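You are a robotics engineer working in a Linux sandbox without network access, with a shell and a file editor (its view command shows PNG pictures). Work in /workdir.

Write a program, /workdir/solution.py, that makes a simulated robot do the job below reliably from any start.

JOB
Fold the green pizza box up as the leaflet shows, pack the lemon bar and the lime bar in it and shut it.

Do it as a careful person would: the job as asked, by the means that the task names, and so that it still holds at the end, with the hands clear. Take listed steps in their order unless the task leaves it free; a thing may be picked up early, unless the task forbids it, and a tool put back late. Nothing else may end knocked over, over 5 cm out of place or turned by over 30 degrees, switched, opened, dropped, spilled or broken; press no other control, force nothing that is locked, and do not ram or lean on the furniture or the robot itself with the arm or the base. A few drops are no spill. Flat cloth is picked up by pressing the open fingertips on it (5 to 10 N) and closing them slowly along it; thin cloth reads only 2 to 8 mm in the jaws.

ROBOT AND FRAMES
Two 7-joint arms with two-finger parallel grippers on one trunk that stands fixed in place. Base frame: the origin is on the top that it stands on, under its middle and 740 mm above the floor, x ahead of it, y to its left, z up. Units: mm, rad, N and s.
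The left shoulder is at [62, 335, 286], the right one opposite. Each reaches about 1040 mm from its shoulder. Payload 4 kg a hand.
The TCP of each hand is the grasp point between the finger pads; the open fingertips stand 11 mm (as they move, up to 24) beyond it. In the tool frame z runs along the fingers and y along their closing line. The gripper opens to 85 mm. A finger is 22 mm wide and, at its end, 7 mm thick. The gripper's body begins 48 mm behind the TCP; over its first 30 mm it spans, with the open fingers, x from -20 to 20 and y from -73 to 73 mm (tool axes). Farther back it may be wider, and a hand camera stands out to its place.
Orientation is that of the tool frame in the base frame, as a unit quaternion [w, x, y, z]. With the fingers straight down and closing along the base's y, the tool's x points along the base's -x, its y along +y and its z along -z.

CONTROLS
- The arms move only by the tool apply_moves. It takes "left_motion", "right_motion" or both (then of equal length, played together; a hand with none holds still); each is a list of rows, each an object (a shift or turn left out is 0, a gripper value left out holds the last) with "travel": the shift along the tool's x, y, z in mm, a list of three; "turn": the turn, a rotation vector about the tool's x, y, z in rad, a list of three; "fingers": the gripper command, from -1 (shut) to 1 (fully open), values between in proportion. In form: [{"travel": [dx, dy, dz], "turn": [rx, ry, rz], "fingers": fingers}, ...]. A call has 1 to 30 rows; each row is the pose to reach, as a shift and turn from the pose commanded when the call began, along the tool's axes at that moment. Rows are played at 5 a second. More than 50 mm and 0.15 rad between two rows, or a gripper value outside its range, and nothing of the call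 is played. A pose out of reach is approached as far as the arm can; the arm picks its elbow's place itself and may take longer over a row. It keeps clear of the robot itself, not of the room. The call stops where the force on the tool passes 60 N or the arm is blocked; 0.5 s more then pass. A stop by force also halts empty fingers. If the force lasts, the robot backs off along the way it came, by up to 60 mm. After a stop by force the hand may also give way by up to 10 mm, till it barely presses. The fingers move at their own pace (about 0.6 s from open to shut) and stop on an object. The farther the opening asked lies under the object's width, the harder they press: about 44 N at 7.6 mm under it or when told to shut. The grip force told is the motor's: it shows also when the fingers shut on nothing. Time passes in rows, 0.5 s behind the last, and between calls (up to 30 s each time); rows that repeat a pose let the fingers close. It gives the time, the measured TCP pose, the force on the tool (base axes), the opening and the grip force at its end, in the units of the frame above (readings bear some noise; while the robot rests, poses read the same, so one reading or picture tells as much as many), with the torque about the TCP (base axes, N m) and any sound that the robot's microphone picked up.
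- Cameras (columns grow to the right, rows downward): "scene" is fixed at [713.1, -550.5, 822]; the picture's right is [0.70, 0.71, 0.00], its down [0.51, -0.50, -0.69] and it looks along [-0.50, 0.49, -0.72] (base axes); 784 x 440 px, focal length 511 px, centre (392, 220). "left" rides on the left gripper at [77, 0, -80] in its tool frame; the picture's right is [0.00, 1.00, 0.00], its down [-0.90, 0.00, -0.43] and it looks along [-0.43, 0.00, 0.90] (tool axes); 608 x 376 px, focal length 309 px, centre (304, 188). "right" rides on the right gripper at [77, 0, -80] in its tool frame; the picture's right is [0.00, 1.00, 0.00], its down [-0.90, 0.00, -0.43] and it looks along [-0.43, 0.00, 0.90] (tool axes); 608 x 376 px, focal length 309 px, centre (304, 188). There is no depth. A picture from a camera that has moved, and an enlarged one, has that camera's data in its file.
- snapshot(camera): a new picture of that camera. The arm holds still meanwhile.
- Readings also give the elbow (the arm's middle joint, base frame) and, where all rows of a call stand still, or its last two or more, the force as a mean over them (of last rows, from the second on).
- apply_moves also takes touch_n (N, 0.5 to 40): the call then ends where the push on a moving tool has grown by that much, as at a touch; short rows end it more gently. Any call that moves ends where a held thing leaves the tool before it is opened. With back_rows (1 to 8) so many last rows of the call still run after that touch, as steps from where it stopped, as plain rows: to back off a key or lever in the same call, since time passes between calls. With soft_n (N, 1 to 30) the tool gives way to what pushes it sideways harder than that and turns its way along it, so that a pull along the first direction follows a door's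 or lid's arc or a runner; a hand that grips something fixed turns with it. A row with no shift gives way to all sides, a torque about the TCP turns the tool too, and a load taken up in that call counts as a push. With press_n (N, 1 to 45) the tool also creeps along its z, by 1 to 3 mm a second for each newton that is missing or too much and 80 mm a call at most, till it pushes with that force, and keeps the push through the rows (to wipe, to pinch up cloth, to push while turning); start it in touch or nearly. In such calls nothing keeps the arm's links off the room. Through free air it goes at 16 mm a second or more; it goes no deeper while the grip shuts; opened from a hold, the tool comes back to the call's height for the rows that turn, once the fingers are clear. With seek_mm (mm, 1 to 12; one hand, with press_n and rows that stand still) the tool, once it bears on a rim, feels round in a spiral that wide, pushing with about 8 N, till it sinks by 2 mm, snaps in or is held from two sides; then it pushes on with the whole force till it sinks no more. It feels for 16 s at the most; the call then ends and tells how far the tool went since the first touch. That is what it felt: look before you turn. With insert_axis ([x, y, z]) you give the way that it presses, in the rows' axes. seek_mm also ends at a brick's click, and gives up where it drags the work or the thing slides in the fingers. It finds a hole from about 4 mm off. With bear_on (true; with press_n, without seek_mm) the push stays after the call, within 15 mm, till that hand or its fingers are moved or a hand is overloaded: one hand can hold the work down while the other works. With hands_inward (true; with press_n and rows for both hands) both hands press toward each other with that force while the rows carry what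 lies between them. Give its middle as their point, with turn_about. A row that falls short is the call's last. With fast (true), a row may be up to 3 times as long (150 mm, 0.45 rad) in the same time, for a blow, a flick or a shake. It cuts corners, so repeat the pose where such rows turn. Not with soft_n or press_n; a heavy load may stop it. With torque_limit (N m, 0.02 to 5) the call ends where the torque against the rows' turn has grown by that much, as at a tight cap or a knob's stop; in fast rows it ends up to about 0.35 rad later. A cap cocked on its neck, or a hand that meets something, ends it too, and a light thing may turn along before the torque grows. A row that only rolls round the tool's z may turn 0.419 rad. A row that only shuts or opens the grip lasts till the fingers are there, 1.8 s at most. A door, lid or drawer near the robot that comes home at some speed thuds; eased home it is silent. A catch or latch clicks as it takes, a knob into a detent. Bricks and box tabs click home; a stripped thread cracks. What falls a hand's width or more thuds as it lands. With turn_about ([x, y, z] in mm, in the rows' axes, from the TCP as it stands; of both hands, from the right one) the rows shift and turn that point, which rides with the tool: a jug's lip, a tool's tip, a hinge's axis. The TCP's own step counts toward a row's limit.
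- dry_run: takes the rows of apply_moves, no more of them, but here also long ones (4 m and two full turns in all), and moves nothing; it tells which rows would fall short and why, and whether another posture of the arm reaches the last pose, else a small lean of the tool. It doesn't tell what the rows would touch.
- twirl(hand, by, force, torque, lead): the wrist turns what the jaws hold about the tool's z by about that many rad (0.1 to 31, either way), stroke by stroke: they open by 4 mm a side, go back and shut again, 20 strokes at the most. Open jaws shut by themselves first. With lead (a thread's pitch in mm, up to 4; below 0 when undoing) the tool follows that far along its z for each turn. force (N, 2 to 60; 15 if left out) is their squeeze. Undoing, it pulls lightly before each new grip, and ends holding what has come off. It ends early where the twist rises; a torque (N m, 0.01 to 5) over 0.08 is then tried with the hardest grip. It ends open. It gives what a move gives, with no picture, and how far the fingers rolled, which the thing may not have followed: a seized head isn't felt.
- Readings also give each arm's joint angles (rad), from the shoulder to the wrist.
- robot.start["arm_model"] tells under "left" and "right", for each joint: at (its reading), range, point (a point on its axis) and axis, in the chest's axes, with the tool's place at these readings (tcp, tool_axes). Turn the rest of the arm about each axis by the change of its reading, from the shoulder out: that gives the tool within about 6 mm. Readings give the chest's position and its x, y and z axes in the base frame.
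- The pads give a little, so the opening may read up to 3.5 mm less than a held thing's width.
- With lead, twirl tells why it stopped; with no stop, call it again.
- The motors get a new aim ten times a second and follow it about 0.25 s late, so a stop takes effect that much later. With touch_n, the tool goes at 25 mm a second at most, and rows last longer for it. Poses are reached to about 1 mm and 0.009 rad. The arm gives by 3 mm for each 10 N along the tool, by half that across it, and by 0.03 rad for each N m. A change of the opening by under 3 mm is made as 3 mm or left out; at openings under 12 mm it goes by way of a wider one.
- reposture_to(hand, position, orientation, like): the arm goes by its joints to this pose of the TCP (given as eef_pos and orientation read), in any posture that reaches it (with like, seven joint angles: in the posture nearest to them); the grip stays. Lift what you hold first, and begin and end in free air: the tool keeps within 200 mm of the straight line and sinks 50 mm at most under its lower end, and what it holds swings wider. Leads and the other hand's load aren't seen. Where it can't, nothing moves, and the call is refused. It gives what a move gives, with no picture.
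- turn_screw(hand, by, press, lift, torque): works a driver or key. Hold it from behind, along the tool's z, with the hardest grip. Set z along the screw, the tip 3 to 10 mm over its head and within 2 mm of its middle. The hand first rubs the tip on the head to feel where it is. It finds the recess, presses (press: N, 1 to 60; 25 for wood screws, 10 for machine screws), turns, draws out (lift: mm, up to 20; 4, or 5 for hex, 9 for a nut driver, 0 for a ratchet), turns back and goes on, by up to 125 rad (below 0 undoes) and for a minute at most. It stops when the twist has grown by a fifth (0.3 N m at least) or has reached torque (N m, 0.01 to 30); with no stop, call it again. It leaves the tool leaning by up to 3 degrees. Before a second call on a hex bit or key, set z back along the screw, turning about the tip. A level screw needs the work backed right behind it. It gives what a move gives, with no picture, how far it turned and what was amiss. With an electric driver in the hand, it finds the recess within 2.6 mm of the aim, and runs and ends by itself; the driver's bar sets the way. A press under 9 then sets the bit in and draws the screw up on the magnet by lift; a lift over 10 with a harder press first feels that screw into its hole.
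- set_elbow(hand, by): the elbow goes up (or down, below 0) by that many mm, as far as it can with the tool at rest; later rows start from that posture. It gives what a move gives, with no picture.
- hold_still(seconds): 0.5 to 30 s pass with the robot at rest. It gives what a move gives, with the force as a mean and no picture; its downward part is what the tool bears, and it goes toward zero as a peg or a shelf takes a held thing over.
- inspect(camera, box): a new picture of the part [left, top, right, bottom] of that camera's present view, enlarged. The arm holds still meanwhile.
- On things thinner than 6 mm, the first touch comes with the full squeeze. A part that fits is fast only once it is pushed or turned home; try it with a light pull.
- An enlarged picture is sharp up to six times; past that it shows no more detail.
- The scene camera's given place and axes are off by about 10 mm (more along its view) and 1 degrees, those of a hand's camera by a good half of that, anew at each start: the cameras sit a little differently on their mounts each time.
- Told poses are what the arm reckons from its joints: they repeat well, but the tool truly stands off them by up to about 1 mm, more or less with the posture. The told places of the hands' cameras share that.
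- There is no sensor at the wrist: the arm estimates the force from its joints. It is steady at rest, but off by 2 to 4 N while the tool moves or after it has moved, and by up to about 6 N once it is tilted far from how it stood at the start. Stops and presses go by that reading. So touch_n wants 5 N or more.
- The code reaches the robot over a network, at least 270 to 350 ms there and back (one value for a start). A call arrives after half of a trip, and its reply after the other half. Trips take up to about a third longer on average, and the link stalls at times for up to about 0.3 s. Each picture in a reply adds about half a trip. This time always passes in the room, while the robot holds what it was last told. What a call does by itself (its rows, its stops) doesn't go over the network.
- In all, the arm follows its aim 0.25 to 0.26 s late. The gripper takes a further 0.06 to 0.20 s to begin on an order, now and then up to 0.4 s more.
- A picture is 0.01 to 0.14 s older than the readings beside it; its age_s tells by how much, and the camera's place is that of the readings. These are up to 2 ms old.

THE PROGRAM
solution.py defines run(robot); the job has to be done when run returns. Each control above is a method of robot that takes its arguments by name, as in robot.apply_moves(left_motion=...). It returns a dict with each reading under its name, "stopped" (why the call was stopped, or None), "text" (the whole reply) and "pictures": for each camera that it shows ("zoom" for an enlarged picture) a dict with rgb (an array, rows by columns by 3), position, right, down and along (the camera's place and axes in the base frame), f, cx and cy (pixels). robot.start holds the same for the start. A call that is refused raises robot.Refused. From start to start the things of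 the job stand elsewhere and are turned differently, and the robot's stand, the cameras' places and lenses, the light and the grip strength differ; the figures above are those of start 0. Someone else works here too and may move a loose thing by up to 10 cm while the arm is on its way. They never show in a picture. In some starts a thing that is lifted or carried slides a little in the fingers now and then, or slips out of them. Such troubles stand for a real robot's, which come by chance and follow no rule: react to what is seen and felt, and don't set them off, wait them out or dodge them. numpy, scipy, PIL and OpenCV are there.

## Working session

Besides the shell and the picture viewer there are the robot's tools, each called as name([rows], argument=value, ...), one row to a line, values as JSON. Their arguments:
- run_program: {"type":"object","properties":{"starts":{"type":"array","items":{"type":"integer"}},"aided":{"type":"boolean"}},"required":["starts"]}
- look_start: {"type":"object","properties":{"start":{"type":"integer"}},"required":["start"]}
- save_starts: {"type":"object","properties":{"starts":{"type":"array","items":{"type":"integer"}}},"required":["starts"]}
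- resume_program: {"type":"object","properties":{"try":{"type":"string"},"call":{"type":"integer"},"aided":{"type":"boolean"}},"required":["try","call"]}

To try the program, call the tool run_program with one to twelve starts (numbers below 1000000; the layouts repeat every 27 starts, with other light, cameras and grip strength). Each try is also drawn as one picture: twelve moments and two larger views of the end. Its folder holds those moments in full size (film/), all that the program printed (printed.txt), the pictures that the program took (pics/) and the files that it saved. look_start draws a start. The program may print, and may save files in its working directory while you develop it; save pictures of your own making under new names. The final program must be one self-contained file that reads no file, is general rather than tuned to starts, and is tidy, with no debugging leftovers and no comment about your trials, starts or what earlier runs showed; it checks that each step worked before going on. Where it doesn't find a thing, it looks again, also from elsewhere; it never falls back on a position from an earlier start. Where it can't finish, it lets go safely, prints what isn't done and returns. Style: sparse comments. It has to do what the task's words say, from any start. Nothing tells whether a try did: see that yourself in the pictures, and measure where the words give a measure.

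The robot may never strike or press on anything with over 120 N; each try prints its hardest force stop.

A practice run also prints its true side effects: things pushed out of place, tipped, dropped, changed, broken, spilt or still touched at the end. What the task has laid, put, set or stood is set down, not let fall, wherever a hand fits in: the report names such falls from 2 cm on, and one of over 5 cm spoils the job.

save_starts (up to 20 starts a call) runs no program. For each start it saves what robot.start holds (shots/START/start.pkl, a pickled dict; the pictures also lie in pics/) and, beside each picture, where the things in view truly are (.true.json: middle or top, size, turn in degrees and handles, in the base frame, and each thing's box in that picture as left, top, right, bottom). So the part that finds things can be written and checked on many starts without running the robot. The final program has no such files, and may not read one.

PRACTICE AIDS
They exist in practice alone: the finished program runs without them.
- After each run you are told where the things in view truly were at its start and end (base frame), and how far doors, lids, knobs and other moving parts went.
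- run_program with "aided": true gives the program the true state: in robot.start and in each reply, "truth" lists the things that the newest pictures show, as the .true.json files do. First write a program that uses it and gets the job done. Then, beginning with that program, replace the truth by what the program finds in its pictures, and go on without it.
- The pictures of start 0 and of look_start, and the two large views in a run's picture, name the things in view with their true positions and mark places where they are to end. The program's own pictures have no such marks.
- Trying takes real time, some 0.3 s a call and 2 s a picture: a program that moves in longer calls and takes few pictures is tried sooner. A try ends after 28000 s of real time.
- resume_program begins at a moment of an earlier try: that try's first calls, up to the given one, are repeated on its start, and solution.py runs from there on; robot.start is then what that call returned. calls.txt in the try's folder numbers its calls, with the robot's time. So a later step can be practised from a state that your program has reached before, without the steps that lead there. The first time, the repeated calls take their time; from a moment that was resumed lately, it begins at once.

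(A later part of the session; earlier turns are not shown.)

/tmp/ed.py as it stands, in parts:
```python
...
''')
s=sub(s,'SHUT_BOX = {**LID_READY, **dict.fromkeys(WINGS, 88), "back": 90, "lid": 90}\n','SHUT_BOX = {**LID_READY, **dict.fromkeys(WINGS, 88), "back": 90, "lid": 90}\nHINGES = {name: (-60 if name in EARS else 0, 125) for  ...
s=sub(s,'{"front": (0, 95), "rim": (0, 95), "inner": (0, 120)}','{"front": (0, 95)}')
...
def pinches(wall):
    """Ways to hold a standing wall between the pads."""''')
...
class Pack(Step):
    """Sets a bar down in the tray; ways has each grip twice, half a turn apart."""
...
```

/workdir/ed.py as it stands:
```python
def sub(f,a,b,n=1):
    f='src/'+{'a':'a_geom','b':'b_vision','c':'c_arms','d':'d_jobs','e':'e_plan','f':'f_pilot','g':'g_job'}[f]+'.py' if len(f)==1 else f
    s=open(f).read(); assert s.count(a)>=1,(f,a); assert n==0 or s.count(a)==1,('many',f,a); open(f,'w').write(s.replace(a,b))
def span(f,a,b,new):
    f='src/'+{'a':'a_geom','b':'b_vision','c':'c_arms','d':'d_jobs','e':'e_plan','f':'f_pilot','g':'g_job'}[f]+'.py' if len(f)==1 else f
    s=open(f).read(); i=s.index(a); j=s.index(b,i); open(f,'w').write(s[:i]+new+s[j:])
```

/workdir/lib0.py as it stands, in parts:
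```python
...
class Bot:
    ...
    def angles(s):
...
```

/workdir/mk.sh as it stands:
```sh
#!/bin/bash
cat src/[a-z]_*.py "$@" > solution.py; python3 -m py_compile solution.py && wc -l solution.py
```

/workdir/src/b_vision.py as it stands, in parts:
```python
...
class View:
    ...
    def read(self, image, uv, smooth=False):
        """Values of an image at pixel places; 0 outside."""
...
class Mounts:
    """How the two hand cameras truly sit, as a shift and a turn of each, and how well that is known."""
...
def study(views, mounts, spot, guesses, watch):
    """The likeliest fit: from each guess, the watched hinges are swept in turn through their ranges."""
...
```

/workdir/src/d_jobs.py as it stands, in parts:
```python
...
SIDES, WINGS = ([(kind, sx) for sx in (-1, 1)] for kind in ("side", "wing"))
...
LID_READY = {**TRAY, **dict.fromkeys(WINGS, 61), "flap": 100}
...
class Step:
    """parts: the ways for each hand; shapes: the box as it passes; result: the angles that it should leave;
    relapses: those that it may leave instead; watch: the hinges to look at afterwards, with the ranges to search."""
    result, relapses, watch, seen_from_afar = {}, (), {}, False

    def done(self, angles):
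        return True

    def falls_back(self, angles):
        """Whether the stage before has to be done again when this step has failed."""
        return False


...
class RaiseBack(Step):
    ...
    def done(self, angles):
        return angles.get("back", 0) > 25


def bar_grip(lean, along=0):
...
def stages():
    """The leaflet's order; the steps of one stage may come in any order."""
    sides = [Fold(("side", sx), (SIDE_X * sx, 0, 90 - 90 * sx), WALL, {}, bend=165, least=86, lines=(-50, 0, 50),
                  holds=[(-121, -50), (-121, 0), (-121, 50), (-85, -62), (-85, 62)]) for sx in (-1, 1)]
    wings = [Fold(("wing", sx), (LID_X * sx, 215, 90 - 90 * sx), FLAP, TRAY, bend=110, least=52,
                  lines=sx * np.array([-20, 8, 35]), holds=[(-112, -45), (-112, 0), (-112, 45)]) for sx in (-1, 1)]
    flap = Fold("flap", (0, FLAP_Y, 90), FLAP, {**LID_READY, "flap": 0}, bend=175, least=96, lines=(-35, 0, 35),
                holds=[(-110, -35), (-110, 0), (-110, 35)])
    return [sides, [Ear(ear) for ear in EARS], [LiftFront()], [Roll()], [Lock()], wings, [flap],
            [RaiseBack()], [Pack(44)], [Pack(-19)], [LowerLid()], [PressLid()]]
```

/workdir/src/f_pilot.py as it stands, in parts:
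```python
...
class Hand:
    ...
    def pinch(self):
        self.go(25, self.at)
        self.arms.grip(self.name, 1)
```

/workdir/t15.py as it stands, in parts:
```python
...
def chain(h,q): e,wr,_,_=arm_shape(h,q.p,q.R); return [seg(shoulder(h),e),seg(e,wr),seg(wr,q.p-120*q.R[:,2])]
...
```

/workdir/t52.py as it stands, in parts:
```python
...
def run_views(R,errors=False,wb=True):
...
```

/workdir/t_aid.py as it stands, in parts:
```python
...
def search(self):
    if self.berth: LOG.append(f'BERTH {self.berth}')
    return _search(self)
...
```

```bash
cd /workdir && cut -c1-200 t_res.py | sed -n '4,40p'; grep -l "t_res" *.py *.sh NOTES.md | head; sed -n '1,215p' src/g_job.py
```

```text
def survey(self):
    ST = ALL[min(ALL, key=lambda t: abs(t - self.arms.last['time']))]; pickle.dump(ST['room'], open('room.pkl', 'wb'))
    self.room = Room.__new__(Room); self.room.build(ST['room']['height']); self.room.table = ST['room']['table']
    self.mounts.errors, self.mounts.trust, self.spot, self.angles, self.bars = (ST[k] for k in ('mounts', 'trust', 'spot', 'angles', 'bars'))
    steps = list(itertools.chain(*self.order)); k = [type(s).__name__ + (short(s.panel) if hasattr(s, 'panel') else '') for s in steps].index(ST['stage'])
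    self.left = frozenset(steps[k:]); step = steps[k]
    for h in HANDS: self.arms.aim[h] = self.arms.aim[h].opened(0 if self.arms.width(h) < 3 else round(self.arms.width(h)))
    self.plan, self.pilot = Plan(self.room, self.spot, self.order), Pilot(self.arms, self.room)
    self.unchecked = Step(); self.plan.reckon(self.bars.values()); self.note_things()
    exec(ST['snip'])
Job.survey = survey
rs.py


# ---------------------------------------------------------------- the job

BARS = ("lemon", "lime")
SURVEYS = ([((140, 180, 500), 180), ((400, 150, 520), -90), ((330, 200, 460), 0), ((250, 430, 480), 90)],
           [((200, 600, 500), 90), ((370, 400, 500), 0), ((370, 130, 520), 0), ((230, 150, 560), -90)])
FAR_OFF = np.full((1, 3), 1e4)
HALF_TURNS = np.array([[0, 0, 0], [0, 0, 180.0]])


def overhead(point, heading):
    """Poses with the left camera over the point and the right one opposite."""
    return {h: lens_at(np.multiply(point, [1, SIDE[h], 1]), heading * SIDE[h]) for h in HANDS}


def low_points(shapes, ways, spots):
    """Where the box and the hands come down to a bar's height."""
    points = [box_points(shape, 20) for shape in shapes]
    for way in ways:
        centres, radii = balls_of(between(way.poses, 20))
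        low = centres[..., 2] - radii < BAR[2] + 8
        points += [centres[low] + np.outer((low * radii)[low], [*toward(a, 1), 0]) for a in range(0, 360, 90)]
    points = np.vstack(points)
    return place_all(points[points[:, 2] < 45] * [1, 1, 0], np.array(spots)).reshape(-1, 3)


class Job:
    """left: the steps still to do; bars: the spots of those not yet packed; unchecked: the step to be looked at."""

    def __init__(self, robot):
        self.arms, self.mounts, self.order = Arms(robot), Mounts(), stages()
        self.left, self.tries = frozenset(itertools.chain(*self.order)), collections.Counter()
        self.spot, self.angles, self.bars, self.packed, self.sought = None, {}, {}, [], set()
        self.pilot, self.unchecked, self.roles, self.cut_off = None, None, {}, []
        self.tints, self.held, self.slipped = {h: [] for h in HANDS}, None, False

    def work(self):
        self.survey()
        for _ in range(130):
            try:
                if self.unchecked:
                    self.review()
                if not self.left:
                    return
                self.advance()
            except (Trouble, self.arms.robot.Refused) as trouble:
                self.recover(trouble)

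    def recover(self, trouble):
        self.tries["mishaps"] += 1
        if self.tries["mishaps"] > 40 or isinstance(trouble, DeadEnd):
            raise trouble
        self.shun(1)
        self.unchecked = self.unchecked or Step()

    def shun(self, cost):
        for hand, way in self.roles.items():
            self.room.shunned[hand, id(way.at)] += cost * (1 + self.room.shunned[hand, id(way.at)])

    def review(self):
        step = self.unchecked
        self.let_go()
        self.look(step)
        if step.done(self.angles):
            self.left -= {step}
        else:
            self.shun(0.4)
            if self.tries[step] == 2:
                self.plan.ruled_out.append((step, self.spot))
            if step.falls_back(self.angles):
                self.left |= set(next(before for before, stage in zip(self.order, self.order[1:]) if step in stage))
        for slot, name in itertools.product([s for s in self.left if isinstance(s, Pack)], list(self.bars)):
            if name in self.bars and slot.holds(self.spot, self.bars[name]) and self.angles.get("back", 0) > 25:
                self.packed.append(unplace(place(bar_points(8), self.bars.pop(name)), self.spot))
                self.left -= {slot}
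        self.unchecked, self.roles = None, {}

    def advance(self):
        """Does the best next thing; margins are cut only where nothing else is left."""
        for self.room.leeway in LEEWAYS:
            for _, step, station, roles in self.plan.choices(self.left, self.spot, self.bars.values(), self.walls()):
                try:
                    if station is None:
                        return self.pack(step) if isinstance(step, Pack) else self.do(step, roles)
                    drag = self.find_drag(station)
                    if drag:
                        return self.drag(*drag)
                except NoRoom:
                    self.plan.ruled_out.append((step, self.spot if station is None else station))
                    raise
        raise DeadEnd("the hands can't get at the box for " + self.plan.pending(self.left)[0].name)

    # ---- looking

    def shoot(self, hands=HANDS):
        balls, views = robot_balls(self.arms.last, {h: self.arms.pose(h) for h in HANDS}), []
        for h in hands:
            picture = self.arms.robot.snapshot(camera=h)["pictures"][h]
            if self.arms.pose(h).w < 4 and len(self.tints[h]) < 4:
                self.tints[h].append(colour_cast(picture))
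            tint = np.mean(self.tints[h] or [np.ones(3)], 0)
            views.append(View(picture, h, self.mounts.errors[HANDS.index(h)], tint, balls))
        return views

    def survey(self):
        views = self.tour()
        self.map_room(views)
        far = self.room.table[1, 0] - 80
        if far > 400:
            # What stands on the far part of the table is only seen as slim as it is from right above.
            with contextlib.suppress(Trouble):
                self.pilot.bring(overhead((min(far, 530), 200, 475), -90))
                self.map_room(views + self.shoot())
        self.plan = Plan(self.room, self.spot, self.order)
        self.plan.reckon(self.bars.values())

    def tour(self):
        """Takes pictures from above till the flat box and both bars are found."""
        arms, views, tops = self.arms, [], {}
        for h, q in arms.aim.items():
            ups = [q.opened(0).raised(d) for d in range(0, max(1, int(410 - q.p[2])), 10)]
            tops[h] = [ups[0]] + [u for u in ups if arm_shape(h, u.p, u.R @ yaw(180))[3] > 20][-1:]
        with contextlib.suppress(Trouble):
            arms.must(tops, 45)
        for stops in SURVEYS * 2:
            for poses in itertools.starmap(overhead, stops):
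                with contextlib.suppress(Trouble):
                    if views:
                        arms.must({h: sweep(h, arms.aim[h], poses[h]) for h in HANDS}, 45)
                    else:
                        for h in sorted(HANDS, key=lambda h: SIDE[h] * arms.aim[h].p[1]):
                            arms.reposture(h, poses[h])
                views = views[-10:] + self.shoot()
            if self.make_out(views):
                return views
        raise DeadEnd("the flat box and both bars were not found")

    def make_out(self, views):
        spot = find_blank(views)
        if spot is None:
            return False
        fit = fit_box(views, self.mounts, spot, {}, reaches=(12, 12, 8, 5, 3, 2))
        self.spot = np.r_[fit.spot[:2], wrap(fit.spot[2] - 90) + 90]
        self.bars = {name: find_bar(views, name, (self.spot, {})) for name in BARS}
        if fit.share < 0.5 or any(bar is None for bar in self.bars.values()):
            return False
        self.mounts.learn(fit)
        return True

    def map_room(self, views):
        self.room = Room(views, self.spot, list(self.bars.values()))
        self.pilot = Pilot(self.arms, self.room)
        self.note_things()

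    def note_things(self, without=None, shapes=()):
        box = np.vstack([box_points(shape, 8) for shape in shapes or [self.angles]] + self.packed)
        bars = [place(bar_points(8), spot) for name, spot in self.bars.items() if name != without]
        self.pilot.things = cKDTree(np.vstack([place(box, self.spot), *bars]))

    def stand_back(self, sight, elsewhere):
        goals = {}
        for hand in sorted(HANDS, key=lambda h: -SIDE[h] * sight[:, 1].mean()):
            goals[hand] = self.pilot.perch(hand, sight, list(goals.values()), elsewhere)
        self.pilot.bring(goals)

    def look(self, step=Step()):
        """Finds the box and the bars again, from elsewhere if need be; after a step also the hinges that it bent."""
        guesses = [{**self.angles, **outcome} for outcome in (step.result, *step.relapses) if outcome] + [self.angles]
        self.note_things(shapes=guesses)
        for attempt in range(step.seen_from_afar, 5):
            if attempt:
                self.stand_back(place(box_points(guesses[0], 50), self.spot), attempt > 1)
            views = self.shoot()
            fit = study(views, self.mounts, self.spot, guesses, step.watch)
            if attempt and fit.share < 0.5:
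                spot = search_box(views, self.spot, guesses[0])
                fit = study(views, self.mounts, spot, guesses, step.watch if attempt < 3 else HINGES)
            if fit.share > 0.5 and fit.doubt < 4 and all(fit.blur[name] < 4 for name in step.watch):
                break
        if fit.share < 0.35 or fit.doubt > 6:
            raise Trouble("the box can't be made out")
        if fit.share > 0.6:
            self.mounts.learn(fit)
        self.spot, self.angles = fit.spot, fit.angles
        self.note_things()
        self.find_bars(views)

    def find_bars(self, views):
        box = self.spot, self.angles
        for attempt in range(5):
            for name, old in self.bars.items():
                spot = find_bar(views, name, box, old if attempt < 3 else None)
                if spot is None:
                    if max(in_sight(v, place(bar_points(12), old), *box).mean() for v in views) > 0.9:
                        self.sought.add(name)
                elif name in self.sought or norm(spot[:2] - old[:2]) > 22:
                    self.bars[name] = np.r_[spot[:2], old[2] + wrap(spot[2] - old[2], 180)]
                    self.sought.discard(name)
            if not self.sought:
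                self.plan.reckon(self.bars.values())
                return self.note_things()
            self.stand_back(place(bar_points(40) * [2, 4, 1], self.bars[min(self.sought)]), attempt > 0)
            views = self.shoot()
        raise DeadEnd(f"the {min(self.sought)} bar is not to be found lying flat")

    def confirm_box(self):
        fit = fit_box(self.shoot(), self.mounts, self.spot, self.angles, reaches=(10, 6, 3))
        if self.tries[self.unchecked] < 3 and (fit.share < 0.3 or fit.doubt < 4 and moved(fit.spot, self.spot) > 9):
            raise Trouble("the box has been moved")

    # ---- folding and shifting

    def approach(self, roles, spot, busy):
        """Hovers for the ways, which are given at spot; tells whether everything still lies as it did."""
```

```bash
cd /workdir && cut -c1-220 rs.py; sed -n '243,300p' src/g_job.py; awk '/^def pinches/,/^class RaiseBack/' src/d_jobs.py; awk '/^def study/,/^def search_box/' src/b_vision.py | head -40; awk '/^class Hand/,0' src/f_pilot.py
```

```text
# rs.py RUN:CALL:STAGE[:snippet] ... : patch that restores the job's state for resume_program
import sys,pickle,base64,zlib
ALL={}
for arg in sys.argv[1:]:
    run,call,stage,*snip=arg.split(':',3); call=int(call)
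    S=[s for s in pickle.load(open(f'runs/{run}/shots.pkl','rb')) if s['call']<=call][-1]
    st={k:S[k] for k in ('mounts','trust','spot','angles','bars')}; st['room']=pickle.load(open(f'runs/{run}/room.pkl','rb')); st['stage']=stage; st['snip']=''.join(snip)
    t=float([l for l in open(f'runs/{run}/calls.txt') if l.split()[0]==str(call)][0].split()[1]); ALL[t]=st
    print(run,t,S['call'],S['spot'].round(),{k:round(v) for k,v in S['angles'].items() if isinstance(k,str)})
open('t_res.py','w').write(f'''
import base64, zlib
ALL = pickle.loads(zlib.decompress(base64.b64decode({base64.b64encode(zlib.compress(pickle.dumps(ALL)))!r})))
def survey(self):
    ST = ALL[min(ALL, key=lambda t: abs(t - self.arms.last['time']))]; pickle.dump(ST['room'], open('room.pkl', 'wb'))
    self.room = Room.__new__(Room); self.room.build(ST['room']['height']); self.room.table = ST['room']['table']
    self.mounts.errors, self.mounts.trust, self.spot, self.angles, self.bars = (ST[k] for k in ('mounts', 'trust', 'spot', 'angles', 'bars'))
    steps = list(itertools.chain(*self.order)); k = [type(s).__name__ + (short(s.panel) if hasattr(s, 'panel') else '') for s in steps].index(ST['stage'])
    self.left = frozenset(steps[k:]); step = steps[k]
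    for h in HANDS: self.arms.aim[h] = self.arms.aim[h].opened(0 if self.arms.width(h) < 3 else round(self.arms.width(h)))
    self.plan, self.pilot = Plan(self.room, self.spot, self.order), Pilot(self.arms, self.room)
    self.unchecked = Step(); self.plan.reckon(self.bars.values()); self.note_things()
    exec(ST['snip'])
Job.survey = survey
''')
        if self.angles.get("lid", 0) > 20:
            return []
        front = ["front"] if self.angles.get("front", 0) > 80 else []
        return front + [side for side in SIDES if abs(self.angles.get(side, 0) - 90) < 9 and not self.packed]

    def find_drag(self, station):
        """Hand, way and the box's spots on a clear course to the station, or None."""
        options, box = [], cKDTree(box_points(self.angles, 8))
        courses = drag_courses(self.room, self.angles, self.spot, station)
        for (cost, spots), wall, hand in itertools.product(courses, self.walls(), HANDS):
            for way in pinches(wall):
                centres, radii = balls_of(way.poses)
                rolls = arm_shape(hand, place_all(way.at.p, spots), yaw(spots[:, 2]) @ way.at.R)[2]
                if np.ptp(rolls) < 180 and (box.query(centres[:, 6:])[0] - radii[6:]).min() > 2:
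                    options.append((cost + way_cost(self.room, hand, way, spots).max(), hand, way, spots))
        cost, *drag = min(options, key=first, default=[np.inf])
        return drag if cost < np.inf else None

    def drag(self, hand, way, spots):
        grip = way.at.opened(1).raised(1)
        if self.make_room(low_points([self.angles], [way], spots), low_points([self.angles], [], [self.spot])):
            return
        if self.approach({hand: way}, self.spot, [grip.placed(spot) for spot in [*spots[::3], spots[-1]]]):
            self.unchecked = Step()
            Hand(self.arms, hand, way, self.spot, self.confirm_box).pinch()
            spots = spots + np.linspace(self.spot - spots[0], 0, len(spots))
            try:
                self.arms.must({hand: [grip.placed(spot) for spot in spots]}, 20)
            finally:
                self.spot = spots[norm(place_all(grip.p, spots) - self.arms.pose(hand).p).argmin()]

    # ---- the bars

    def make_room(self, points, present=FAR_OFF):
        """Puts a bar aside that the points come close to, and closer than the present ones; tells whether it did."""
        for name, spot in self.bars.items():
            if bar_gap(points, spot).min() < np.clip(bar_gap(present, spot).min() - 3, 1, 14):
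                if not self.park(name, points):
                    raise NoRoom(f"the {name} bar is in the way")
                return True
        return False

    def outlook(self):
        """What the steps to come will sweep, and where the box will lie for each bar that is packed."""
        left, spot, shape, swept, packing = self.left, self.spot, self.angles, [FAR_OFF], []
        while any(isinstance(step, Pack) for step in left):
            choices = self.plan.choices(left, spot, self.bars.values(), left != self.left or bool(self.walls()))
            if not choices:
                break
            _, step, station, roles = choices[0]
            if station is not None:
                swept.append(low_points([shape], [], np.linspace(spot, station, 6)))
                spot = station
            swept.append(low_points(step.shapes, roles.values(), [spot]))
            packing += [(step, spot)] if isinstance(step, Pack) else []
            left, shape = left - {step}, step.shapes[-1]
        return np.vstack(swept), packing

def pinches(wall):
    """Ways to hold a standing wall between the pads."""
    hinge = (0, 3.5 - END_Y, -90) if wall == "front" else (SIDE_X * wall[1], 0, 90 - 90 * wall[1])
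    ways = []
    for v, heading, lean in itertools.product((-42, 0, 42), (90, 270), (0, -10, 10, -20, 20)):
        q = Pose(np.array([0, v, 43.0]), tool(heading, (0, lean)), 30).placed(hinge)
        ways.append(Way([over(q), q], q, abs(v) / 200 + (lean / 22) ** 2))
    return ways


class RaiseBack(Step):
def study(views, mounts, spot, guesses, watch):
    """The likeliest fit: from each guess, the watched hinges are swept in turn through their ranges."""
    fits = []
    for angles in guesses:
        there = fit_box(views, mounts, spot, angles, watch, (14, 9, 5)).spot
        score = likeness(views, there, angles)
        for name, (low, high) in watch.items():
            shapes = [{**angles, name: a} for a in np.arange(low, high, 4.0)]
            score, angles = max([(score + 3, angles)] + [(likeness(views, there, s), s) for s in shapes], key=first)
        fit = fit_box(views, mounts, there, angles, watch)
        fits.append((likeness(views, fit.spot, fit.angles) - 3 * len(fits), fit))
    fit = max(fits, key=first)[1]
    fit.mend(views)
    return fit


def search_box(views, spot, angles):
class Hand:
    """One hand in its part of a step; it takes and gives poses in the box's frame."""

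    def __init__(self, arms, name, way, spot, confirm_box):
        self.arms, self.name, self.at, self.spot, self.confirm_box = arms, name, way.at, spot, confirm_box

    def placed(self, poses):
        return [q.placed(self.spot) for q in poses]

    def go(self, step, *poses):
        self.arms.must({self.name: self.placed(poses)}, step)

    def together(self, other, step, poses, other_poses):
        self.arms.must({self.name: self.placed(poses), other.name: self.placed(other_poses)}, step)

    def touch(self, force, step, *poses):
        self.arms.play({self.name: between([self.arms.aim[self.name], *self.placed(poses)], step)}, touch_n=force)

    def pose(self):
        p, R, _ = self.arms.pose(self.name)
        return Pose(unplace(p, self.spot), yaw(-self.spot[2]) @ R, self.arms.aim[self.name].w)

    def force(self):
        return self.arms.force(self.name) @ yaw(self.spot[2])

    def ease_onto(self, pose, depth):
        rows = between([self.arms.aim[self.name], *self.placed([pose.raised(7)])], 28)
        self.arms.must({self.name: rows + between(self.placed([pose.raised(7), pose.raised(-depth)]), 6)}, 30)

    def hold(self, force):
        self.ease_onto(self.at, 6)
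        self.arms.bear_on(self.name, force)
        self.confirm_box()

    def feel_table(self, at):
        """The height to ask for so that the fingertip just clears the table, felt on the card."""
        self.ease_onto(at(CARD), 4.5)
        return self.pose().p[2] - at(CARD - 0.4).p[2] + 0.2

    def push(self, at, force):
        """How deep to aim for that force."""
        idle, outward, depth = self.force(), at(0).p - at(1).p, 7.0
        for _ in range(4):
            self.go(6, at(depth))
            lack = force - (self.force() - idle) @ outward
            depth += np.clip(lack / 1.5, 0, 6)
            if lack < 3:
                break
        return depth

    def pinch(self):
        self.go(25, self.at)
        self.arms.grip(self.name, 1)
```

```bash
cd /workdir && cut -c1-240 t52.py; sed -n '366,376p' runs/107_start1152/calls.txt; sed -n '386,394p' runs/107_start1152/calls.txt; cat src/e_plan.py | sed -n '/^class Plan/,$p'
```

```text
exec(open('dv.py').read())
from PIL import Image
def run_views(R,errors=False,wb=True):
    TI={h:[] for h in HANDS}
    S=pickle.load(open(R+'/shots.pkl','rb')); P=iter([p for p in sorted(glob.glob(R+'/pics/*.png')) if '/000_' not in p]); out=[]
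    for s in S:
        last=s['last']; balls=robot_balls(last,{h:rpose(last,h) for h in HANDS}); ps=[next(P) for _ in s['told']]
        def mk(s=s,ps=ps,balls=balls):
            V=[]
            for (told,f,c),p in zip(s['told'],ps):
                h=p.split('_')[-1][:-4]
                pic=dict(rgb=np.array(Image.open(p).convert('RGB')),position=told[0],right=told[1][0],down=told[1][1],along=told[1][2],f=f,cx=c[0]+.5,cy=c[1]+.5)
                if wb and len(TI[h])<4 and s['last'][h+'_gripper_width']<4: TI[h].append(colour_cast(pic))
                V.append(View(pic,h,s['mounts'][HANDS.index(h)].copy() if errors else np.zeros(6),np.mean(TI[h] or [np.ones(3)],0),balls))
            return V
        out.append((s,mk))
    return out
if __name__=='__main__':
    S=run_views(sys.argv[1]); V=sum((mk() for s,mk in S[:4]),[]); M=Mounts()
    sp=find_blank(V); print(sp)
    if sp is not None:
        fit=fit_box(V,M,sp,{},reaches=(12,12,8,5,3,2)); print(fit.spot,fit.share,[find_bar(V,n,(fit.spot,{})) for n in BARS])
    ims=[]
    for v in V[:6]:
        m=np.dstack([v.bar['lemon'],v.card|v.bar['lemon'],v.bar['lime']])*255.; ims.append(np.hstack([v.rgb,m]))
    cv2.imwrite('v/m.png',cv2.resize(np.vstack([np.hstack(ims[i:i+2]) for i in (0,2,4)]),None,fx=.7,fy=.7)[...,::-1])
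366 723.8 s hold_still
367 726.0 s apply_moves
368 727.7 s apply_moves
369 728.7 s apply_moves
370 729.0 s snapshot
371 729.5 s snapshot
372 731.3 s dry_run
373 736.2 s apply_moves
374 736.5 s snapshot
375 736.9 s snapshot
376 737.9 s dry_run
386 763.8 s apply_moves
387 765.4 s apply_moves
388 765.8 s dry_run
389 770.2 s apply_moves
390 770.5 s snapshot
391 771.0 s snapshot
392 773.1 s dry_run
393 779.6 s apply_moves
394 779.9 s dry_run
class Plan:
    """The cost of every step at every station of a grid, and of all that is left from there on."""

    def __init__(self, room, spot, order):
        grid = np.mgrid[60:361:15, -330:331:22, -60:61:12].reshape(3, -1).T + UP * 180 * round(spot[2] / 180)
        grid = grid[box_gap(room, [SHUT_BOX], grid) > 0]
        casts, self.leeway = {}, {}
        for step in itertools.chain(*order):
            for self.leeway[step] in LEEWAYS:
                casts[step] = cast(room.eased(self.leeway[step]), step, grid)
                if np.isfinite(casts[step][0]).sum() >= 5:
                    break
        useful = np.min([cost for cost, _ in casts.values()], 0) < np.inf
        self.room, self.order, self.stations, self.ruled_out = room, order, grid[useful], []
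        self.own = {step: cost[useful] for step, (cost, _) in casts.items()}
        self.roles = {step: list(itertools.compress(roles, useful)) for step, (_, roles) in casts.items()}

    def reckon(self, bars):
        """Bars that lie in a step's way add to its cost, for they have to be put aside."""
        self.known, self.cost = {}, {}
        for step, own in self.own.items():
            at = np.flatnonzero(own < np.inf)
            self.cost[step] = own.copy()
            self.cost[step][at] += self.hindrance(step, self.stations[at], bars)

    def hindrance(self, step, spots, bars):
        points = place_all(box_points(step.shapes[0], 40, filled=False), spots)
        failures = sum(6.0 * (norm(spots - spot) < 45) for failed, spot in self.ruled_out if failed is step)
        return failures + sum(0.6 * (bar_gap(points, bar).min(1) < 25) for bar in bars)

    def pending(self, left):
        return next(([step for step in stage if step in left] for stage in self.order if left.intersection(stage)), [])

    def ahead(self, left):
        """Cost of the steps that are left, for each station where the next of them may be done."""
        if not left:
            return np.zeros(len(self.stations))
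        if left not in self.known:
            costs = [self.cost[step] + self.onward(left - {step}, self.stations) for step in self.pending(left)]
            self.known[left] = np.min(costs, 0)
        return self.known[left]

    def onward(self, left, spots):
        """The same with the box at any spot, from where it may be shifted first."""
        if not left:
            return np.zeros(len(spots))
        ahead = self.ahead(left)
        good = np.argsort(ahead)[:250]
        nearest = cKDTree(self.stations / [15, 22, 12]).query(spots / [15, 22, 12], distance_upper_bound=0.9)[1]
        shifted = (shift_cost(spots, self.stations[good]) + ahead[good]).min(1, initial=np.inf)
        return np.minimum(np.r_[ahead, np.inf][nearest], shifted)

    def choices(self, left, spot, bars, movable):
        """(cost, step, station or None for here, roles) for what to do next, the best first."""
        found, here = [], spot[None]
        for step in self.pending(left):
            cost, roles = cast(self.room.eased(self.leeway[step]), step, here)
            cost = cost + self.hindrance(step, here, bars) + np.minimum(self.onward(left - {step}, here), 1e3)
            found.append((cost[0], step, None, roles[0]))
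            if movable:
                cost = self.cost[step] + shift_cost(spot, self.stations)
                cost += np.minimum(self.onward(left - {step}, self.stations), 1e3)
                found += [(cost[k], step, self.stations[k], self.roles[step][k]) for k in np.argsort(cost)[:60]]
        return sorted((choice for choice in found if choice[0] < np.inf), key=first)
```

```bash
cd /workdir && cat > t67.py <<'EOF'
import sys
args=sys.argv[1:]; sys.argv=sys.argv[:1]
exec(open('t52.py').read().split("if __name__")[0])
import time
for R in args:
    S=run_views(R,errors=True)
    for i,(s,mk) in enumerate(S):
        if i<6: mk()
        if s['step']=='RaiseBack':
            V=mk(); M=Mounts(); M.errors,M.trust=s['mounts'].copy(),s['trust'].copy(); a=s['angles']
            o=''
            for guesses in ([{**a,'back':40},{**a,'back':27,'lid':22},a],):
                f=study(V,M,s['spot'],guesses,{'back':(0,70),'lid':(0,50)})
                o+=f" back={f.angles['back']:.0f}±{f.blur['back']:.1f} lid={f.angles['lid']:.0f}±{f.blur['lid']:.1f} sh{f.share:.2f} d{f.doubt:.1f} |"
            t=s['truth']['angles']; print(R[5:],o,t.get('back'),t.get('lid'),flush=True)
EOF
head -c 600 dv.py; (timeout 560 python3 t67.py runs/107* runs/096_start153 runs/103* > o1.txt 2>&1 &  timeout 560 python3 t67.py runs/105* runs/094* > o2.txt 2>&1; wait); cat o1.txt o2.txt | cut -c1-120 | head -70
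```

```text
import pickle,json,glob,time,sys
exec(''.join(open(f).read() for f in sorted(glob.glob('src/[a-z]_*.py'))))
np.set_printoptions(precision=2,suppress=True,linewidth=200)
def rpose(last,h):
    w,x,y,z=last[h+'_orientation']; return Pose(np.array(last[h+'_eef_pos'],float),Rotation.from_quat([x,y,z,w]).as_matrix(),min(85,last[h+'_gripper_width']))
def load(n):
    S=pickle.load(open(sorted(glob.glob(f'runs/06[12]_start{n}/survey.pkl'))[-1],'rb')); M=Mounts()
    V=[View(s['pic'],s['hand'],np.zeros(6),robot_balls(s['last'],{h:rpose(s['last'],h) for h in HANDS})) for s in S]
    T={}
    for s in S107_start1134  back=39±1.8 lid=1±2.4 sh0.56 d1.8 | 40.2 0.1
107_start1135  back=38±1.3 lid=2±1.8 sh0.66 d1.8 | 39.2 -0.1
107_start1138  back=35±1.6 lid=6±2.1 sh0.70 d1.8 | 88.9 0.1
107_start1140  back=36±1.4 lid=5±1.9 sh0.70 d1.8 | 40.0 0.1
107_start1142  back=36±1.3 lid=8±1.6 sh0.70 d1.8 | 87.8 4.1
107_start1143  back=38±1.0 lid=3±1.4 sh0.62 d1.8 | 39.9 0.1
107_start1145  back=39±1.0 lid=3±1.3 sh0.56 d1.9 | 40.4 0.1
107_start1147  back=36±1.5 lid=4±2.0 sh0.70 d1.8 | 89.3 0.0
107_start1148  back=39±0.9 lid=2±1.3 sh0.75 d1.8 | 40.1 0.1
107_start1152  back=26±1.4 lid=24±1.7 sh0.73 d1.8 | -0.1 22.5
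107_start1154  back=37±1.4 lid=5±1.8 sh0.71 d1.8 | 40.4 0.0
107_start241  back=38±0.9 lid=3±1.2 sh0.66 d1.8 | 40.2 0.1
096_start153  back=32±1.4 lid=13±1.9 sh0.75 d1.8 | 34.6 10.5
103_start1001  back=38±0.8 lid=3±1.1 sh0.80 d1.7 | 39.3 1.4
103_start1014  back=39±1.2 lid=1±1.7 sh0.72 d1.7 | 39.4 -0.1
103_start1022  back=36±1.5 lid=4±2.1 sh0.61 d1.8 | 40.0 0.0
103_start1033  back=36±1.1 lid=5±1.4 sh0.68 d1.9 | 39.9 0.0
103_start1042  back=40±1.1 lid=-1±1.4 sh0.75 d1.9 | 40.3 0.0
103_start1049  back=38±1.4 lid=3±2.0 sh0.57 d1.8 | 39.7 -0.0
103_start1069  back=38±1.0 lid=2±1.3 sh0.73 d1.8 | 40.2 0.1
103_start1088  back=35±1.7 lid=5±2.1 sh0.67 d1.8 | 89.3 -0.0
103_start1099  back=37±1.3 lid=3±1.6 sh0.58 d1.8 | 40.1 0.0
103_start1109  back=40±1.3 lid=0±1.8 sh0.64 d1.8 | 40.2 0.0
103_start1111  back=37±1.5 lid=5±1.9 sh0.67 d1.8 | 40.4 0.0
103_start147  back=38±1.4 lid=2±2.0 sh0.54 d1.8 | 40.2 0.1
105_start1026  back=39±1.8 lid=1±2.4 sh0.54 d1.8 | 89.6 0.0
105_start1029  back=38±1.0 lid=3±1.3 sh0.61 d1.8 | 39.9 0.1
105_start1031  back=40±0.8 lid=1±1.0 sh0.73 d1.8 | 40.3 0.1
105_start1043  back=38±1.2 lid=2±1.7 sh0.71 d1.7 | 39.9 0.1
105_start1044  back=38±1.0 lid=2±1.4 sh0.73 d1.8 | 40.1 0.1
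105_start1046  back=38±1.2 lid=3±1.9 sh0.72 d1.7 | 89.5 0.1
105_start1047  back=39±1.0 lid=2±1.4 sh0.59 d1.8 | 40.3 0.0
105_start1048  back=39±1.4 lid=3±1.9 sh0.71 d1.8 | 40.0 0.0
105_start1050  back=36±1.6 lid=6±2.0 sh0.64 d1.8 | 88.2 1.8
105_start1051  back=38±0.9 lid=2±1.2 sh0.59 d1.8 | 39.8 0.0
105_start1052  back=37±1.0 lid=1±1.3 sh0.65 d1.7 | 38.8 -0.1
105_start1109  back=40±0.9 lid=0±1.1 sh0.71 d1.8 | 40.5 0.1
094_start100  back=36±1.1 lid=4±1.3 sh0.56 d1.8 | 39.8 0.1
094_start108  back=38±1.4 lid=4±1.9 sh0.74 d1.7 | 40.0 0.0
094_start110  back=37±1.3 lid=4±1.7 sh0.66 d1.7 | 40.2 0.0
094_start115  back=38±1.4 lid=3±1.8 sh0.73 d1.8 | 40.0 0.1
094_start123  back=39±1.5 lid=1±2.0 sh0.67 d1.8 | 40.0 0.0
094_start124  back=40±1.0 lid=0±1.2 sh0.72 d1.8 | 40.0 0.1
094_start125  back=39±1.2 lid=1±1.6 sh0.62 d1.8 | 40.2 0.1
094_start131  back=38±0.8 lid=3±1.1 sh0.75 d1.8 | 40.2 0.0
094_start138  back=39±0.8 lid=3±1.0 sh0.70 d1.8 | 40.0 1.4
094_start140  back=39±0.8 lid=2±1.0 sh0.72 d1.8 | 40.0 0.1
```

```bash
cd /workdir && cat > e53.py <<'EOF'
from ed import *
sub('d', '''    """parts: the ways for each hand; shapes: the box as it passes; result: the angles that it should leave;
    relapses: those that it may leave instead; watch: the hinges to look at afterwards, with the ranges to search."""
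    result, relapses, watch, seen_from_afar = {}, (), {}, False
''', '''    """parts: the ways for each hand; shapes: the box as it passes; result: the angles that it should leave;
    relapses: those that it may leave instead; watch: the hinges to look at afterwards, with the ranges to search;
    remedy: it is only done when the step after it falls back."""
    result, relapses, watch, seen_from_afar, remedy = {}, (), {}, False, False
''')
sub('d', '''class RaiseBack(Step):
    """One hand tips the tray so that the other gets behind the lid's end and swings lid and back wall up."""
    name, result, watch = "raising the back wall", {"back": 40}, {"back": (0, 70)}
    seen_from_afar = True
''', '''class Straighten(Step):
    """Pinches a side upright; where it leans in, its ear rests on the back crease and can jam it."""
    name, shapes, remedy = "setting a side upright", [{**LID_READY, **JAMMED}], True

    def __init__(self, side):
        self.result, self.parts = {side: 90}, [pinches(side)]

    def perform(self, angles, attempt, hand):
        hand.pinch()


class RaiseBack(Step):
    """One hand tips the tray so that the other gets behind the lid's end and swings lid and back wall up."""
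    name, result, watch = "raising the back wall", {"back": 40}, {"back": (0, 70), "lid": (0, 50)}
    relapses, seen_from_afar = (JAMMED,), True
''')
sub('d', '''        return angles.get("back", 0) > 25

''', '''        return angles.get("back", 0) > 31

    def falls_back(self, angles):
        return angles.get("lid", 0) > 12

''')
sub('d', '''SHUT_BOX = {''', '''JAMMED = {"back": 27, "lid": 22}
SHUT_BOX = {''')
sub('d', '''            [RaiseBack()], [Pack(44)]''', '''            [Straighten(side) for side in SIDES], [RaiseBack()], [Pack(44)]''')
sub('g', '''        self.left, self.tries = frozenset(itertools.chain(*self.order)), collections.Counter()
''', '''        self.left = frozenset(step for stage in self.order for step in stage if not step.remedy)
        self.tries = collections.Counter()
''')
sub('g', '''        if self.angles.get("lid", 0) > 20:
            return []''', '''        if self.angles.get("back", 0) + self.angles.get("lid", 0) > 75:
            return []''')
EOF
python3 e53.py; grep -n "HINGES\|\.order\|\"lid\"" src/*.py | cut -c1-170
sed -i "s/self.room.build(ST\['room'\]\['height'\]);/self.room.build(ST['room']['height'], np.unpackbits(ST['room']['free'], axis=2).astype(bool)[..., :ST['nz']]);/" rs.py; grep -n "def build" -A22 src/b_vision.py; grep -n "free" src/b_vision.py | head; sed -n '/^def run/,$p' src/g_job.py
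```

```text
src/a_geom.py:259:        "lid": ("back", both_halves([(72, 285), (72, 132.5)])),
src/a_geom.py:260:        "flap": ("lid", both_halves([(56, 328), (67.5, 285)])),
src/a_geom.py:265:        table["wing", sx] = ("lid", [(sx * x, y) for x, y in wing])
src/d_jobs.py:13:JAMMED = {"back": 27, "lid": 22}
src/d_jobs.py:14:SHUT_BOX = {**LID_READY, **dict.fromkeys(WINGS, 88), "back": 90, "lid": 90}
src/d_jobs.py:16:HINGES = {name: (-60 if name in EARS else 0, 125) for name in PANELS if name != "floor"}
src/d_jobs.py:296:    name, result, watch = "raising the back wall", {"back": 40}, {"back": (0, 70), "lid": (0, 50)}
src/d_jobs.py:329:        return angles.get("lid", 0) > 12
src/d_jobs.py:381:    name, watch = "bringing the lid down", {"back": (30, 100), "lid": (0, 92)}
src/d_jobs.py:382:    result, seen_from_afar = {"back": 88, "lid": 60, **dict.fromkeys(WINGS, 88)}, True
src/d_jobs.py:383:    shapes = [{**LID_READY, "back": a, "lid": b} for a, b in ((40, 0), (70, 0), (90, 40))]
src/d_jobs.py:403:        back, lid = angles["back"], angles.get("lid", 0)
src/d_jobs.py:411:        return angles.get("back", 0) + angles.get("lid", 0) > 135
src/d_jobs.py:416:    name, watch, shapes = "shutting the lid", {"lid": (20, 95)}, [SHUT_BOX]
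src/d_jobs.py:417:    result, seen_from_afar = {name: SHUT_BOX[name] for name in ("back", "lid", *WINGS)}, True
src/d_jobs.py:434:        return angles.get("back", 0) + angles.get("lid", 0) > 174
src/d_jobs.py:437:        return angles.get("back", 0) + angles.get("lid", 0) < 135
src/e_plan.py:141:        self.room, self.order, self.stations, self.ruled_out = room, order, grid[useful], []
src/e_plan.py:159:        return next(([step for step in stage if step in left] for stage in self.order if left.intersection(stage)), [])
src/g_job.py:32:        self.arms, self.mounts, self.order = Arms(robot), Mounts(), stages()
src/g_job.py:33:        self.left = frozenset(step for stage in self.order for step in stage if not step.remedy)
src/g_job.py:73:                self.left |= set(next(before for before, stage in zip(self.order, self.order[1:]) if step in stage))
src/g_job.py:116:        self.plan = Plan(self.room, self.spot, self.order)
src/g_job.py:179:                fit = study(views, self.mounts, spot, guesses, step.watch if attempt < 3 else HINGES)
src/g_job.py:244:        if self.angles.get("back", 0) + self.angles.get("lid", 0) > 75:
src/g_job.py:488:        names = [step.name for step in itertools.chain(*job.order) if step in job.left]
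396:    def build(self, height, free):
397-        cells, levels = ground_cells(0, self.CELL), np.arange(0, 800, self.CELL)
398-        self.shunned, self.leeway = collections.Counter(), 0
399-        wall = (height == self.TOP) & (cells[..., 0] > self.table[1, 0])
400-        solid = levels < np.where(wall, levels[-1], self.filled_out(height.copy(), cells))[..., None]
401-        # A rim may stand out over table that is seen bare.
402-        beside = ndimage.maximum_filter(height.clip(0, 130) * (self.support(cells) > 20), 9)
403-        solid[..., :free.shape[2]] |= ~free & (levels[:free.shape[2]] < beside[..., None])
404-        self.field = (ndimage.distance_transform_edt(~solid).astype(np.float32) - 0.5) * self.CELL
405-        self.flat = self.field[:, :, :1].copy()
406-        for k, z in enumerate(levels):
407-            self.field[:, :, k] = np.minimum(self.field[:, :, k], trunk_gap(cells + z * UP))
408-
409-    @staticmethod
410-    def table_edges(wood, cells, known):
411-        """Lowest and highest x and y of the table: where the wood first ends beyond the things that lie on it."""
412-        edges = np.zeros((2, 2))
413-        for axis, (lo, hi) in enumerate([(-420, 420), (-60, 240)]):
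414-            places, across = np.moveaxis(cells, axis, 0)[:, 0, axis], np.moveaxis(cells, axis, 0)[0, :, 1 - axis]
415-            profile = np.ma.median(np.moveaxis(wood, axis, 0)[:, (across > lo) & (across < hi)], 1)
416-            profile = np.interp(places, places[~np.ma.getmaskarray(profile)], profile.compressed().clip(max=0.95), 0, 0)
417-            for end, sign in enumerate((-1, 1)):
418-                out, level = sign * places[::sign], profile[::sign]
195:    each view's own small error are free; the views are left mended."""
344:    """The table top and the free space over it, from what the pictures show to be bare."""
353:        free, wood = np.zeros(voxels.shape[:3], bool), []
365:            free |= v.read(bare, v.project(voxels))
370:        free[:, :, 0] |= blank | (trunk_gap(cells + 80 * UP) < 45)
371:        height = np.where(free.any(2), levels[free.argmax(2)], self.TOP)
373:        self.build(height, free)
396:    def build(self, height, free):
403:        solid[..., :free.shape[2]] |= ~free & (levels[:free.shape[2]] < beside[..., None])
def run(robot):
    job = Job(robot)
    try:
        job.work()
    except (Trouble, robot.Refused) as trouble:
        print("Stopped:", trouble)
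    with contextlib.suppress(Trouble, robot.Refused):
        job.let_go()
    if job.left:
        names = [step.name for step in itertools.chain(*job.order) if step in job.left]
        print("Not done:", ", ".join(dict.fromkeys(names)))
    else:
        print("The box is folded, holds both bars and is shut.")
```

```bash
cd /workdir && sed -i "s/\[..., :ST\['nz'\]\]//; s/self.room.build(ST\['room'\]\['height'\], \(.*\)); self.room.table = ST\['room'\]\['table'\]/self.room.table = ST['room']['table']; self.room.build(ST['room']['height'], \1)/" rs.py && grep -n "Room.__new__" rs.py | cut -c1-260 && python3 rs.py "107_start1152:387:RaiseBack:self.unchecked=step; self.tries[step]=1" && ./mk.sh t_aid.py t_res.py
```

```text
15:    self.room = Room.__new__(Room); self.room.table = ST['room']['table']; self.room.build(ST['room']['height'], np.unpackbits(ST['room']['free'], axis=2).astype(bool))
107_start1152 765.4 375 [181.   0. -12.] {'front': 90, 'rim': 81, 'inner': 98, 'flap': 101}
2396 solution.py
```

resume_program(try="107_start1152", call=387, aided=true)

```text
start 1152: the program ran to its end; ended at 766 s after 0 calls; force stops 0; side effects: none; picture: runs/108_start1152/film.png
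truly, at the start (base frame, mm): green pizza box middle [167.0, 1.0, 2.0], turned 12.0 degrees; lemon bar middle [-5.0, -216.0, 10.0], turned -19.0 degrees; green pizza box inside top [167.0, 2.0, 3.0], turned 12.0 degrees; lime bar middle [181.0, -254.0, 10.0], turned -12.0 degrees; green pizza box right front ear middle [289.0, -84.0, 2.0], turned to -0.0 degrees (shut 90.0, open 0.0); green pizza box right side middle [268.0, 21.0, 2.0], turned to -0.0 degrees (shut 90.0, open 0.0); leaflet middle [440.0, 198.0, 133.0], turned -100.0 degrees; green pizza box front wall middle [189.0, -104.0, 2.0], turned to -0.0 degrees (shut 90.0, open 0.0); green pizza box wall top middle [195.0, -133.0, 2.0], turned to -0.0 degrees (shut 90.0, open 0.0); green pizza box inner wall middle [200.0, -161.0, 2.0], turned to 0.0 degrees (shut 90.0, open 0.0); green pizza box right back ear middle [246.0, 126.0, 2.0], turned to 0.0 degrees (shut 90.0, open 0.0); loaf tin middle [495.0, -280.0, 35.0], turned -84.0 degrees; green pizza box back wall middle [146.0, 106.0, 2.0], turned to -0.0 degrees (shut 90.0, open 0.0); green pizza box left front ear middle [89.0, -125.0, 2.0], turned to -0.0 degrees (shut 90.0, open 0.0); green pizza box left side middle [67.0, -20.0, 2.0], turned to -0.0 degrees (shut 90.0, open 0.0); green pizza box right lid wing middle [215.0, 227.0, 2.0], turned to 0.0 degrees (shut 90.0, open 0.0)
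truly, at the end (base frame, mm): green pizza box middle [180.0, 2.0, 2.0], turned -12.0 degrees; lemon bar middle [-5.0, -216.0, 10.0], turned -19.0 degrees; green pizza box inside top [180.0, 4.0, 3.0], turned -12.0 degrees; green pizza box wall top middle [163.0, -75.0, 53.0], turned to 79.4 degrees (shut 90.0, open 0.0); green pizza box lid flap middle [224.0, 206.0, 151.0], turned to 101.1 degrees (shut 90.0, open 0.0); green pizza box inner wall middle [164.0, -71.0, 29.0], turned to 99.6 degrees (shut 90.0, open 0.0); green pizza box front wall middle [163.0, -78.0, 27.0], turned to 89.6 degrees (shut 90.0, open 0.0); green pizza box right front ear middle [209.0, -84.0, 26.0], turned to 89.6 degrees (shut 90.0, open 0.0); green pizza box lid middle [217.0, 175.0, 83.0], turned to 22.5 degrees (shut 90.0, open 0.0); green pizza box right side middle [254.0, -14.0, 27.0], turned to 91.4 degrees (shut 90.0, open 0.0); green pizza box left side middle [105.0, 18.0, 27.0], turned to 89.8 degrees (shut 90.0, open 0.0); green pizza box right lid wing middle [295.0, 148.0, 96.0], turned to 59.6 degrees (shut 90.0, open 0.0); green pizza box left lid wing middle [135.0, 182.0, 96.0], turned to 61.0 degrees (shut 90.0, open 0.0); green pizza box left back ear middle [149.0, 88.0, 27.0], turned to 91.9 degrees (shut 90.0, open 0.0); green pizza box right back ear middle [242.0, 68.0, 26.0], turned to 90.2 degrees (shut 90.0, open 0.0); leaflet middle [440.0, 198.0, 133.0], turned -100.0 degrees
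truly, parts that move: green pizza box right front ear turns from 90 (shut) to 0 (open) degrees: -0 at the start, -69 to 159.5 on the way, 89.6 at the end; green pizza box right side turns from 90 (shut) to 0 (open) degrees: -0 at the start, -0 to 158 on the way, 91.4 at the end; green pizza box front wall turns from 90 (shut) to 0 (open) degrees: -0 at the start, -0.1 to 90.5 on the way, 89.6 at the end; green pizza box wall top turns from 90 (shut) to 0 (open) degrees: -0 at the start, -0.1 to 81 on the way, 79.4 at the end; green pizza box inner wall turns from 90 (shut) to 0 (open) degrees: 0 at the start, 0 to 106.2 on the way, 99.6 at the end; green pizza box right back ear turns from 90 (shut) to 0 (open) degrees: 0 at the start, -69 to 158 on the way, 90.2 at the end; green pizza box back wall turns from 90 (shut) to 0 (open) degrees: -0 at the start, -3 to 0.3 on the way, -0.1 at the end; green pizza box left front ear turns from 90 (shut) to 0 (open) degrees: -0 at the start, -67.1 to 155.5 on the way, 89.6 at the end
e "solution.py", line 2392, in survey
    for h in HANDS: self.arms.aim[h] = self.arms.aim[h].opened(0 if self.arms.width(h) < 3 else round(self.arms.width(h)))
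                                                                    ^^^^^^^^^^^^^^^
AttributeError: 'Arms' object has no attribute 'width'
```

```bash
cd /workdir && sed -i "s/self.arms.width(h)/self.arms.pose(h).w/g" rs.py && python3 rs.py "107_start1152:387:RaiseBack:self.unchecked=step; self.tries[step]=1" && ./mk.sh t_aid.py t_res.py
```

```text
107_start1152 765.4 375 [181.   0. -12.] {'front': 90, 'rim': 81, 'inner': 98, 'flap': 101}
2396 solution.py
```

resume_program(try="107_start1152", call=387, aided=true)

```text
start 1152: the program ran to its end; ended at 1415 s after 387 calls; force stops 0; side effects: none; picture: runs/109_start1152/film.png
truly, at the start (base frame, mm): green pizza box middle [167.0, 1.0, 2.0], turned 12.0 degrees; lemon bar middle [-5.0, -216.0, 10.0], turned -19.0 degrees; green pizza box inside top [167.0, 2.0, 3.0], turned 12.0 degrees; lime bar middle [181.0, -254.0, 10.0], turned -12.0 degrees; green pizza box right front ear middle [289.0, -84.0, 2.0], turned to -0.0 degrees (shut 90.0, open 0.0); green pizza box right side middle [268.0, 21.0, 2.0], turned to -0.0 degrees (shut 90.0, open 0.0); leaflet middle [440.0, 198.0, 133.0], turned -100.0 degrees; green pizza box front wall middle [189.0, -104.0, 2.0], turned to -0.0 degrees (shut 90.0, open 0.0); green pizza box wall top middle [195.0, -133.0, 2.0], turned to -0.0 degrees (shut 90.0, open 0.0); green pizza box inner wall middle [200.0, -161.0, 2.0], turned to 0.0 degrees (shut 90.0, open 0.0); green pizza box right back ear middle [246.0, 126.0, 2.0], turned to 0.0 degrees (shut 90.0, open 0.0); loaf tin middle [495.0, -280.0, 35.0], turned -84.0 degrees; green pizza box back wall middle [146.0, 106.0, 2.0], turned to -0.0 degrees (shut 90.0, open 0.0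); green pizza box left front ear middle [89.0, -125.0, 2.0], turned to -0.0 degrees (shut 90.0, open 0.0); green pizza box left side middle [67.0, -20.0, 2.0], turned to -0.0 degrees (shut 90.0, open 0.0); green pizza box right lid wing middle [215.0, 227.0, 2.0], turned to 0.0 degrees (shut 90.0, open 0.0)
truly, at the end (base frame, mm): green pizza box middle [199.0, -42.0, 2.0], turned 0.0 degrees; lemon bar middle [-5.0, -216.0, 10.0], turned -19.0 degrees; green pizza box inside top [199.0, -40.0, 3.0], turned 0.0 degrees; lime bar middle [341.0, -361.0, 10.0], turned 30.0 degrees; green pizza box right side middle [276.0, -41.0, 27.0], turned to 89.8 degrees (shut 90.0, open 0.0); green pizza box wall top middle [200.0, -121.0, 53.0], turned to 76.6 degrees (shut 90.0, open 0.0); green pizza box right front ear middle [247.0, -120.0, 27.0], turned to 89.6 degrees (shut 90.0, open 0.0); green pizza box right back ear middle [247.0, 37.0, 27.0], turned to 89.7 degrees (shut 90.0, open 0.0); green pizza box inner wall middle [200.0, -117.0, 29.0], turned to 102.4 degrees (shut 90.0, open 0.0); green pizza box front wall middle [200.0, -124.0, 27.0], turned to 89.6 degrees (shut 90.0, open 0.0); green pizza box right lid wing middle [280.0, 128.0, 94.0], turned to 59.5 degrees (shut 90.0, open 0.0); green pizza box back wall middle [199.0, 63.0, 13.0], turned to 26.4 degrees (shut 90.0, open 0.0); green pizza box left back ear middle [151.0, 35.0, 27.0], turned to 91.4 degrees (shut 90.0, open 0.0); green pizza box left side middle [123.0, -43.0, 27.0], turned to 89.9 degrees (shut 90.0, open 0.0); green pizza box lid middle [198.0, 137.0, 80.0], turned to 20.8 degrees (shut 90.0, open 0.0); green pizza box lid flap middle [198.0, 171.0, 147.0], turned to 100.9 degrees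 (shut 90.0, open 0.0)
truly, parts that move: green pizza box right front ear turns from 90 (shut) to 0 (open) degrees: -0 at the start, -0 to 89.6 on the way, 89.6 at the end; green pizza box right side turns from 90 (shut) to 0 (open) degrees: -0 at the start, -0 to 91.4 on the way, 89.8 at the end; green pizza box front wall turns from 90 (shut) to 0 (open) degrees: -0 at the start, -0 to 90 on the way, 89.6 at the end; green pizza box wall top turns from 90 (shut) to 0 (open) degrees: -0 at the start, -0 to 79.8 on the way, 76.6 at the end; green pizza box inner wall turns from 90 (shut) to 0 (open) degrees: 0 at the start, 0 to 103.3 on the way, 102.4 at the end; green pizza box right back ear turns from 90 (shut) to 0 (open) degrees: 0 at the start, 0 to 90.2 on the way, 89.7 at the end; green pizza box back wall turns from 90 (shut) to 0 (open) degrees: -0 at the start, -0 to 66 on the way, 26.4 at the end; green pizza box left front ear turns from 90 (shut) to 0 (open) degrees: -0 at the start, -0 to 89.6 on the way, 89.6 at the end
Stopped: raising the back wall does not work
Not done: raising the back wall, packing the bars, bringing the lid down, shutting the lid
```

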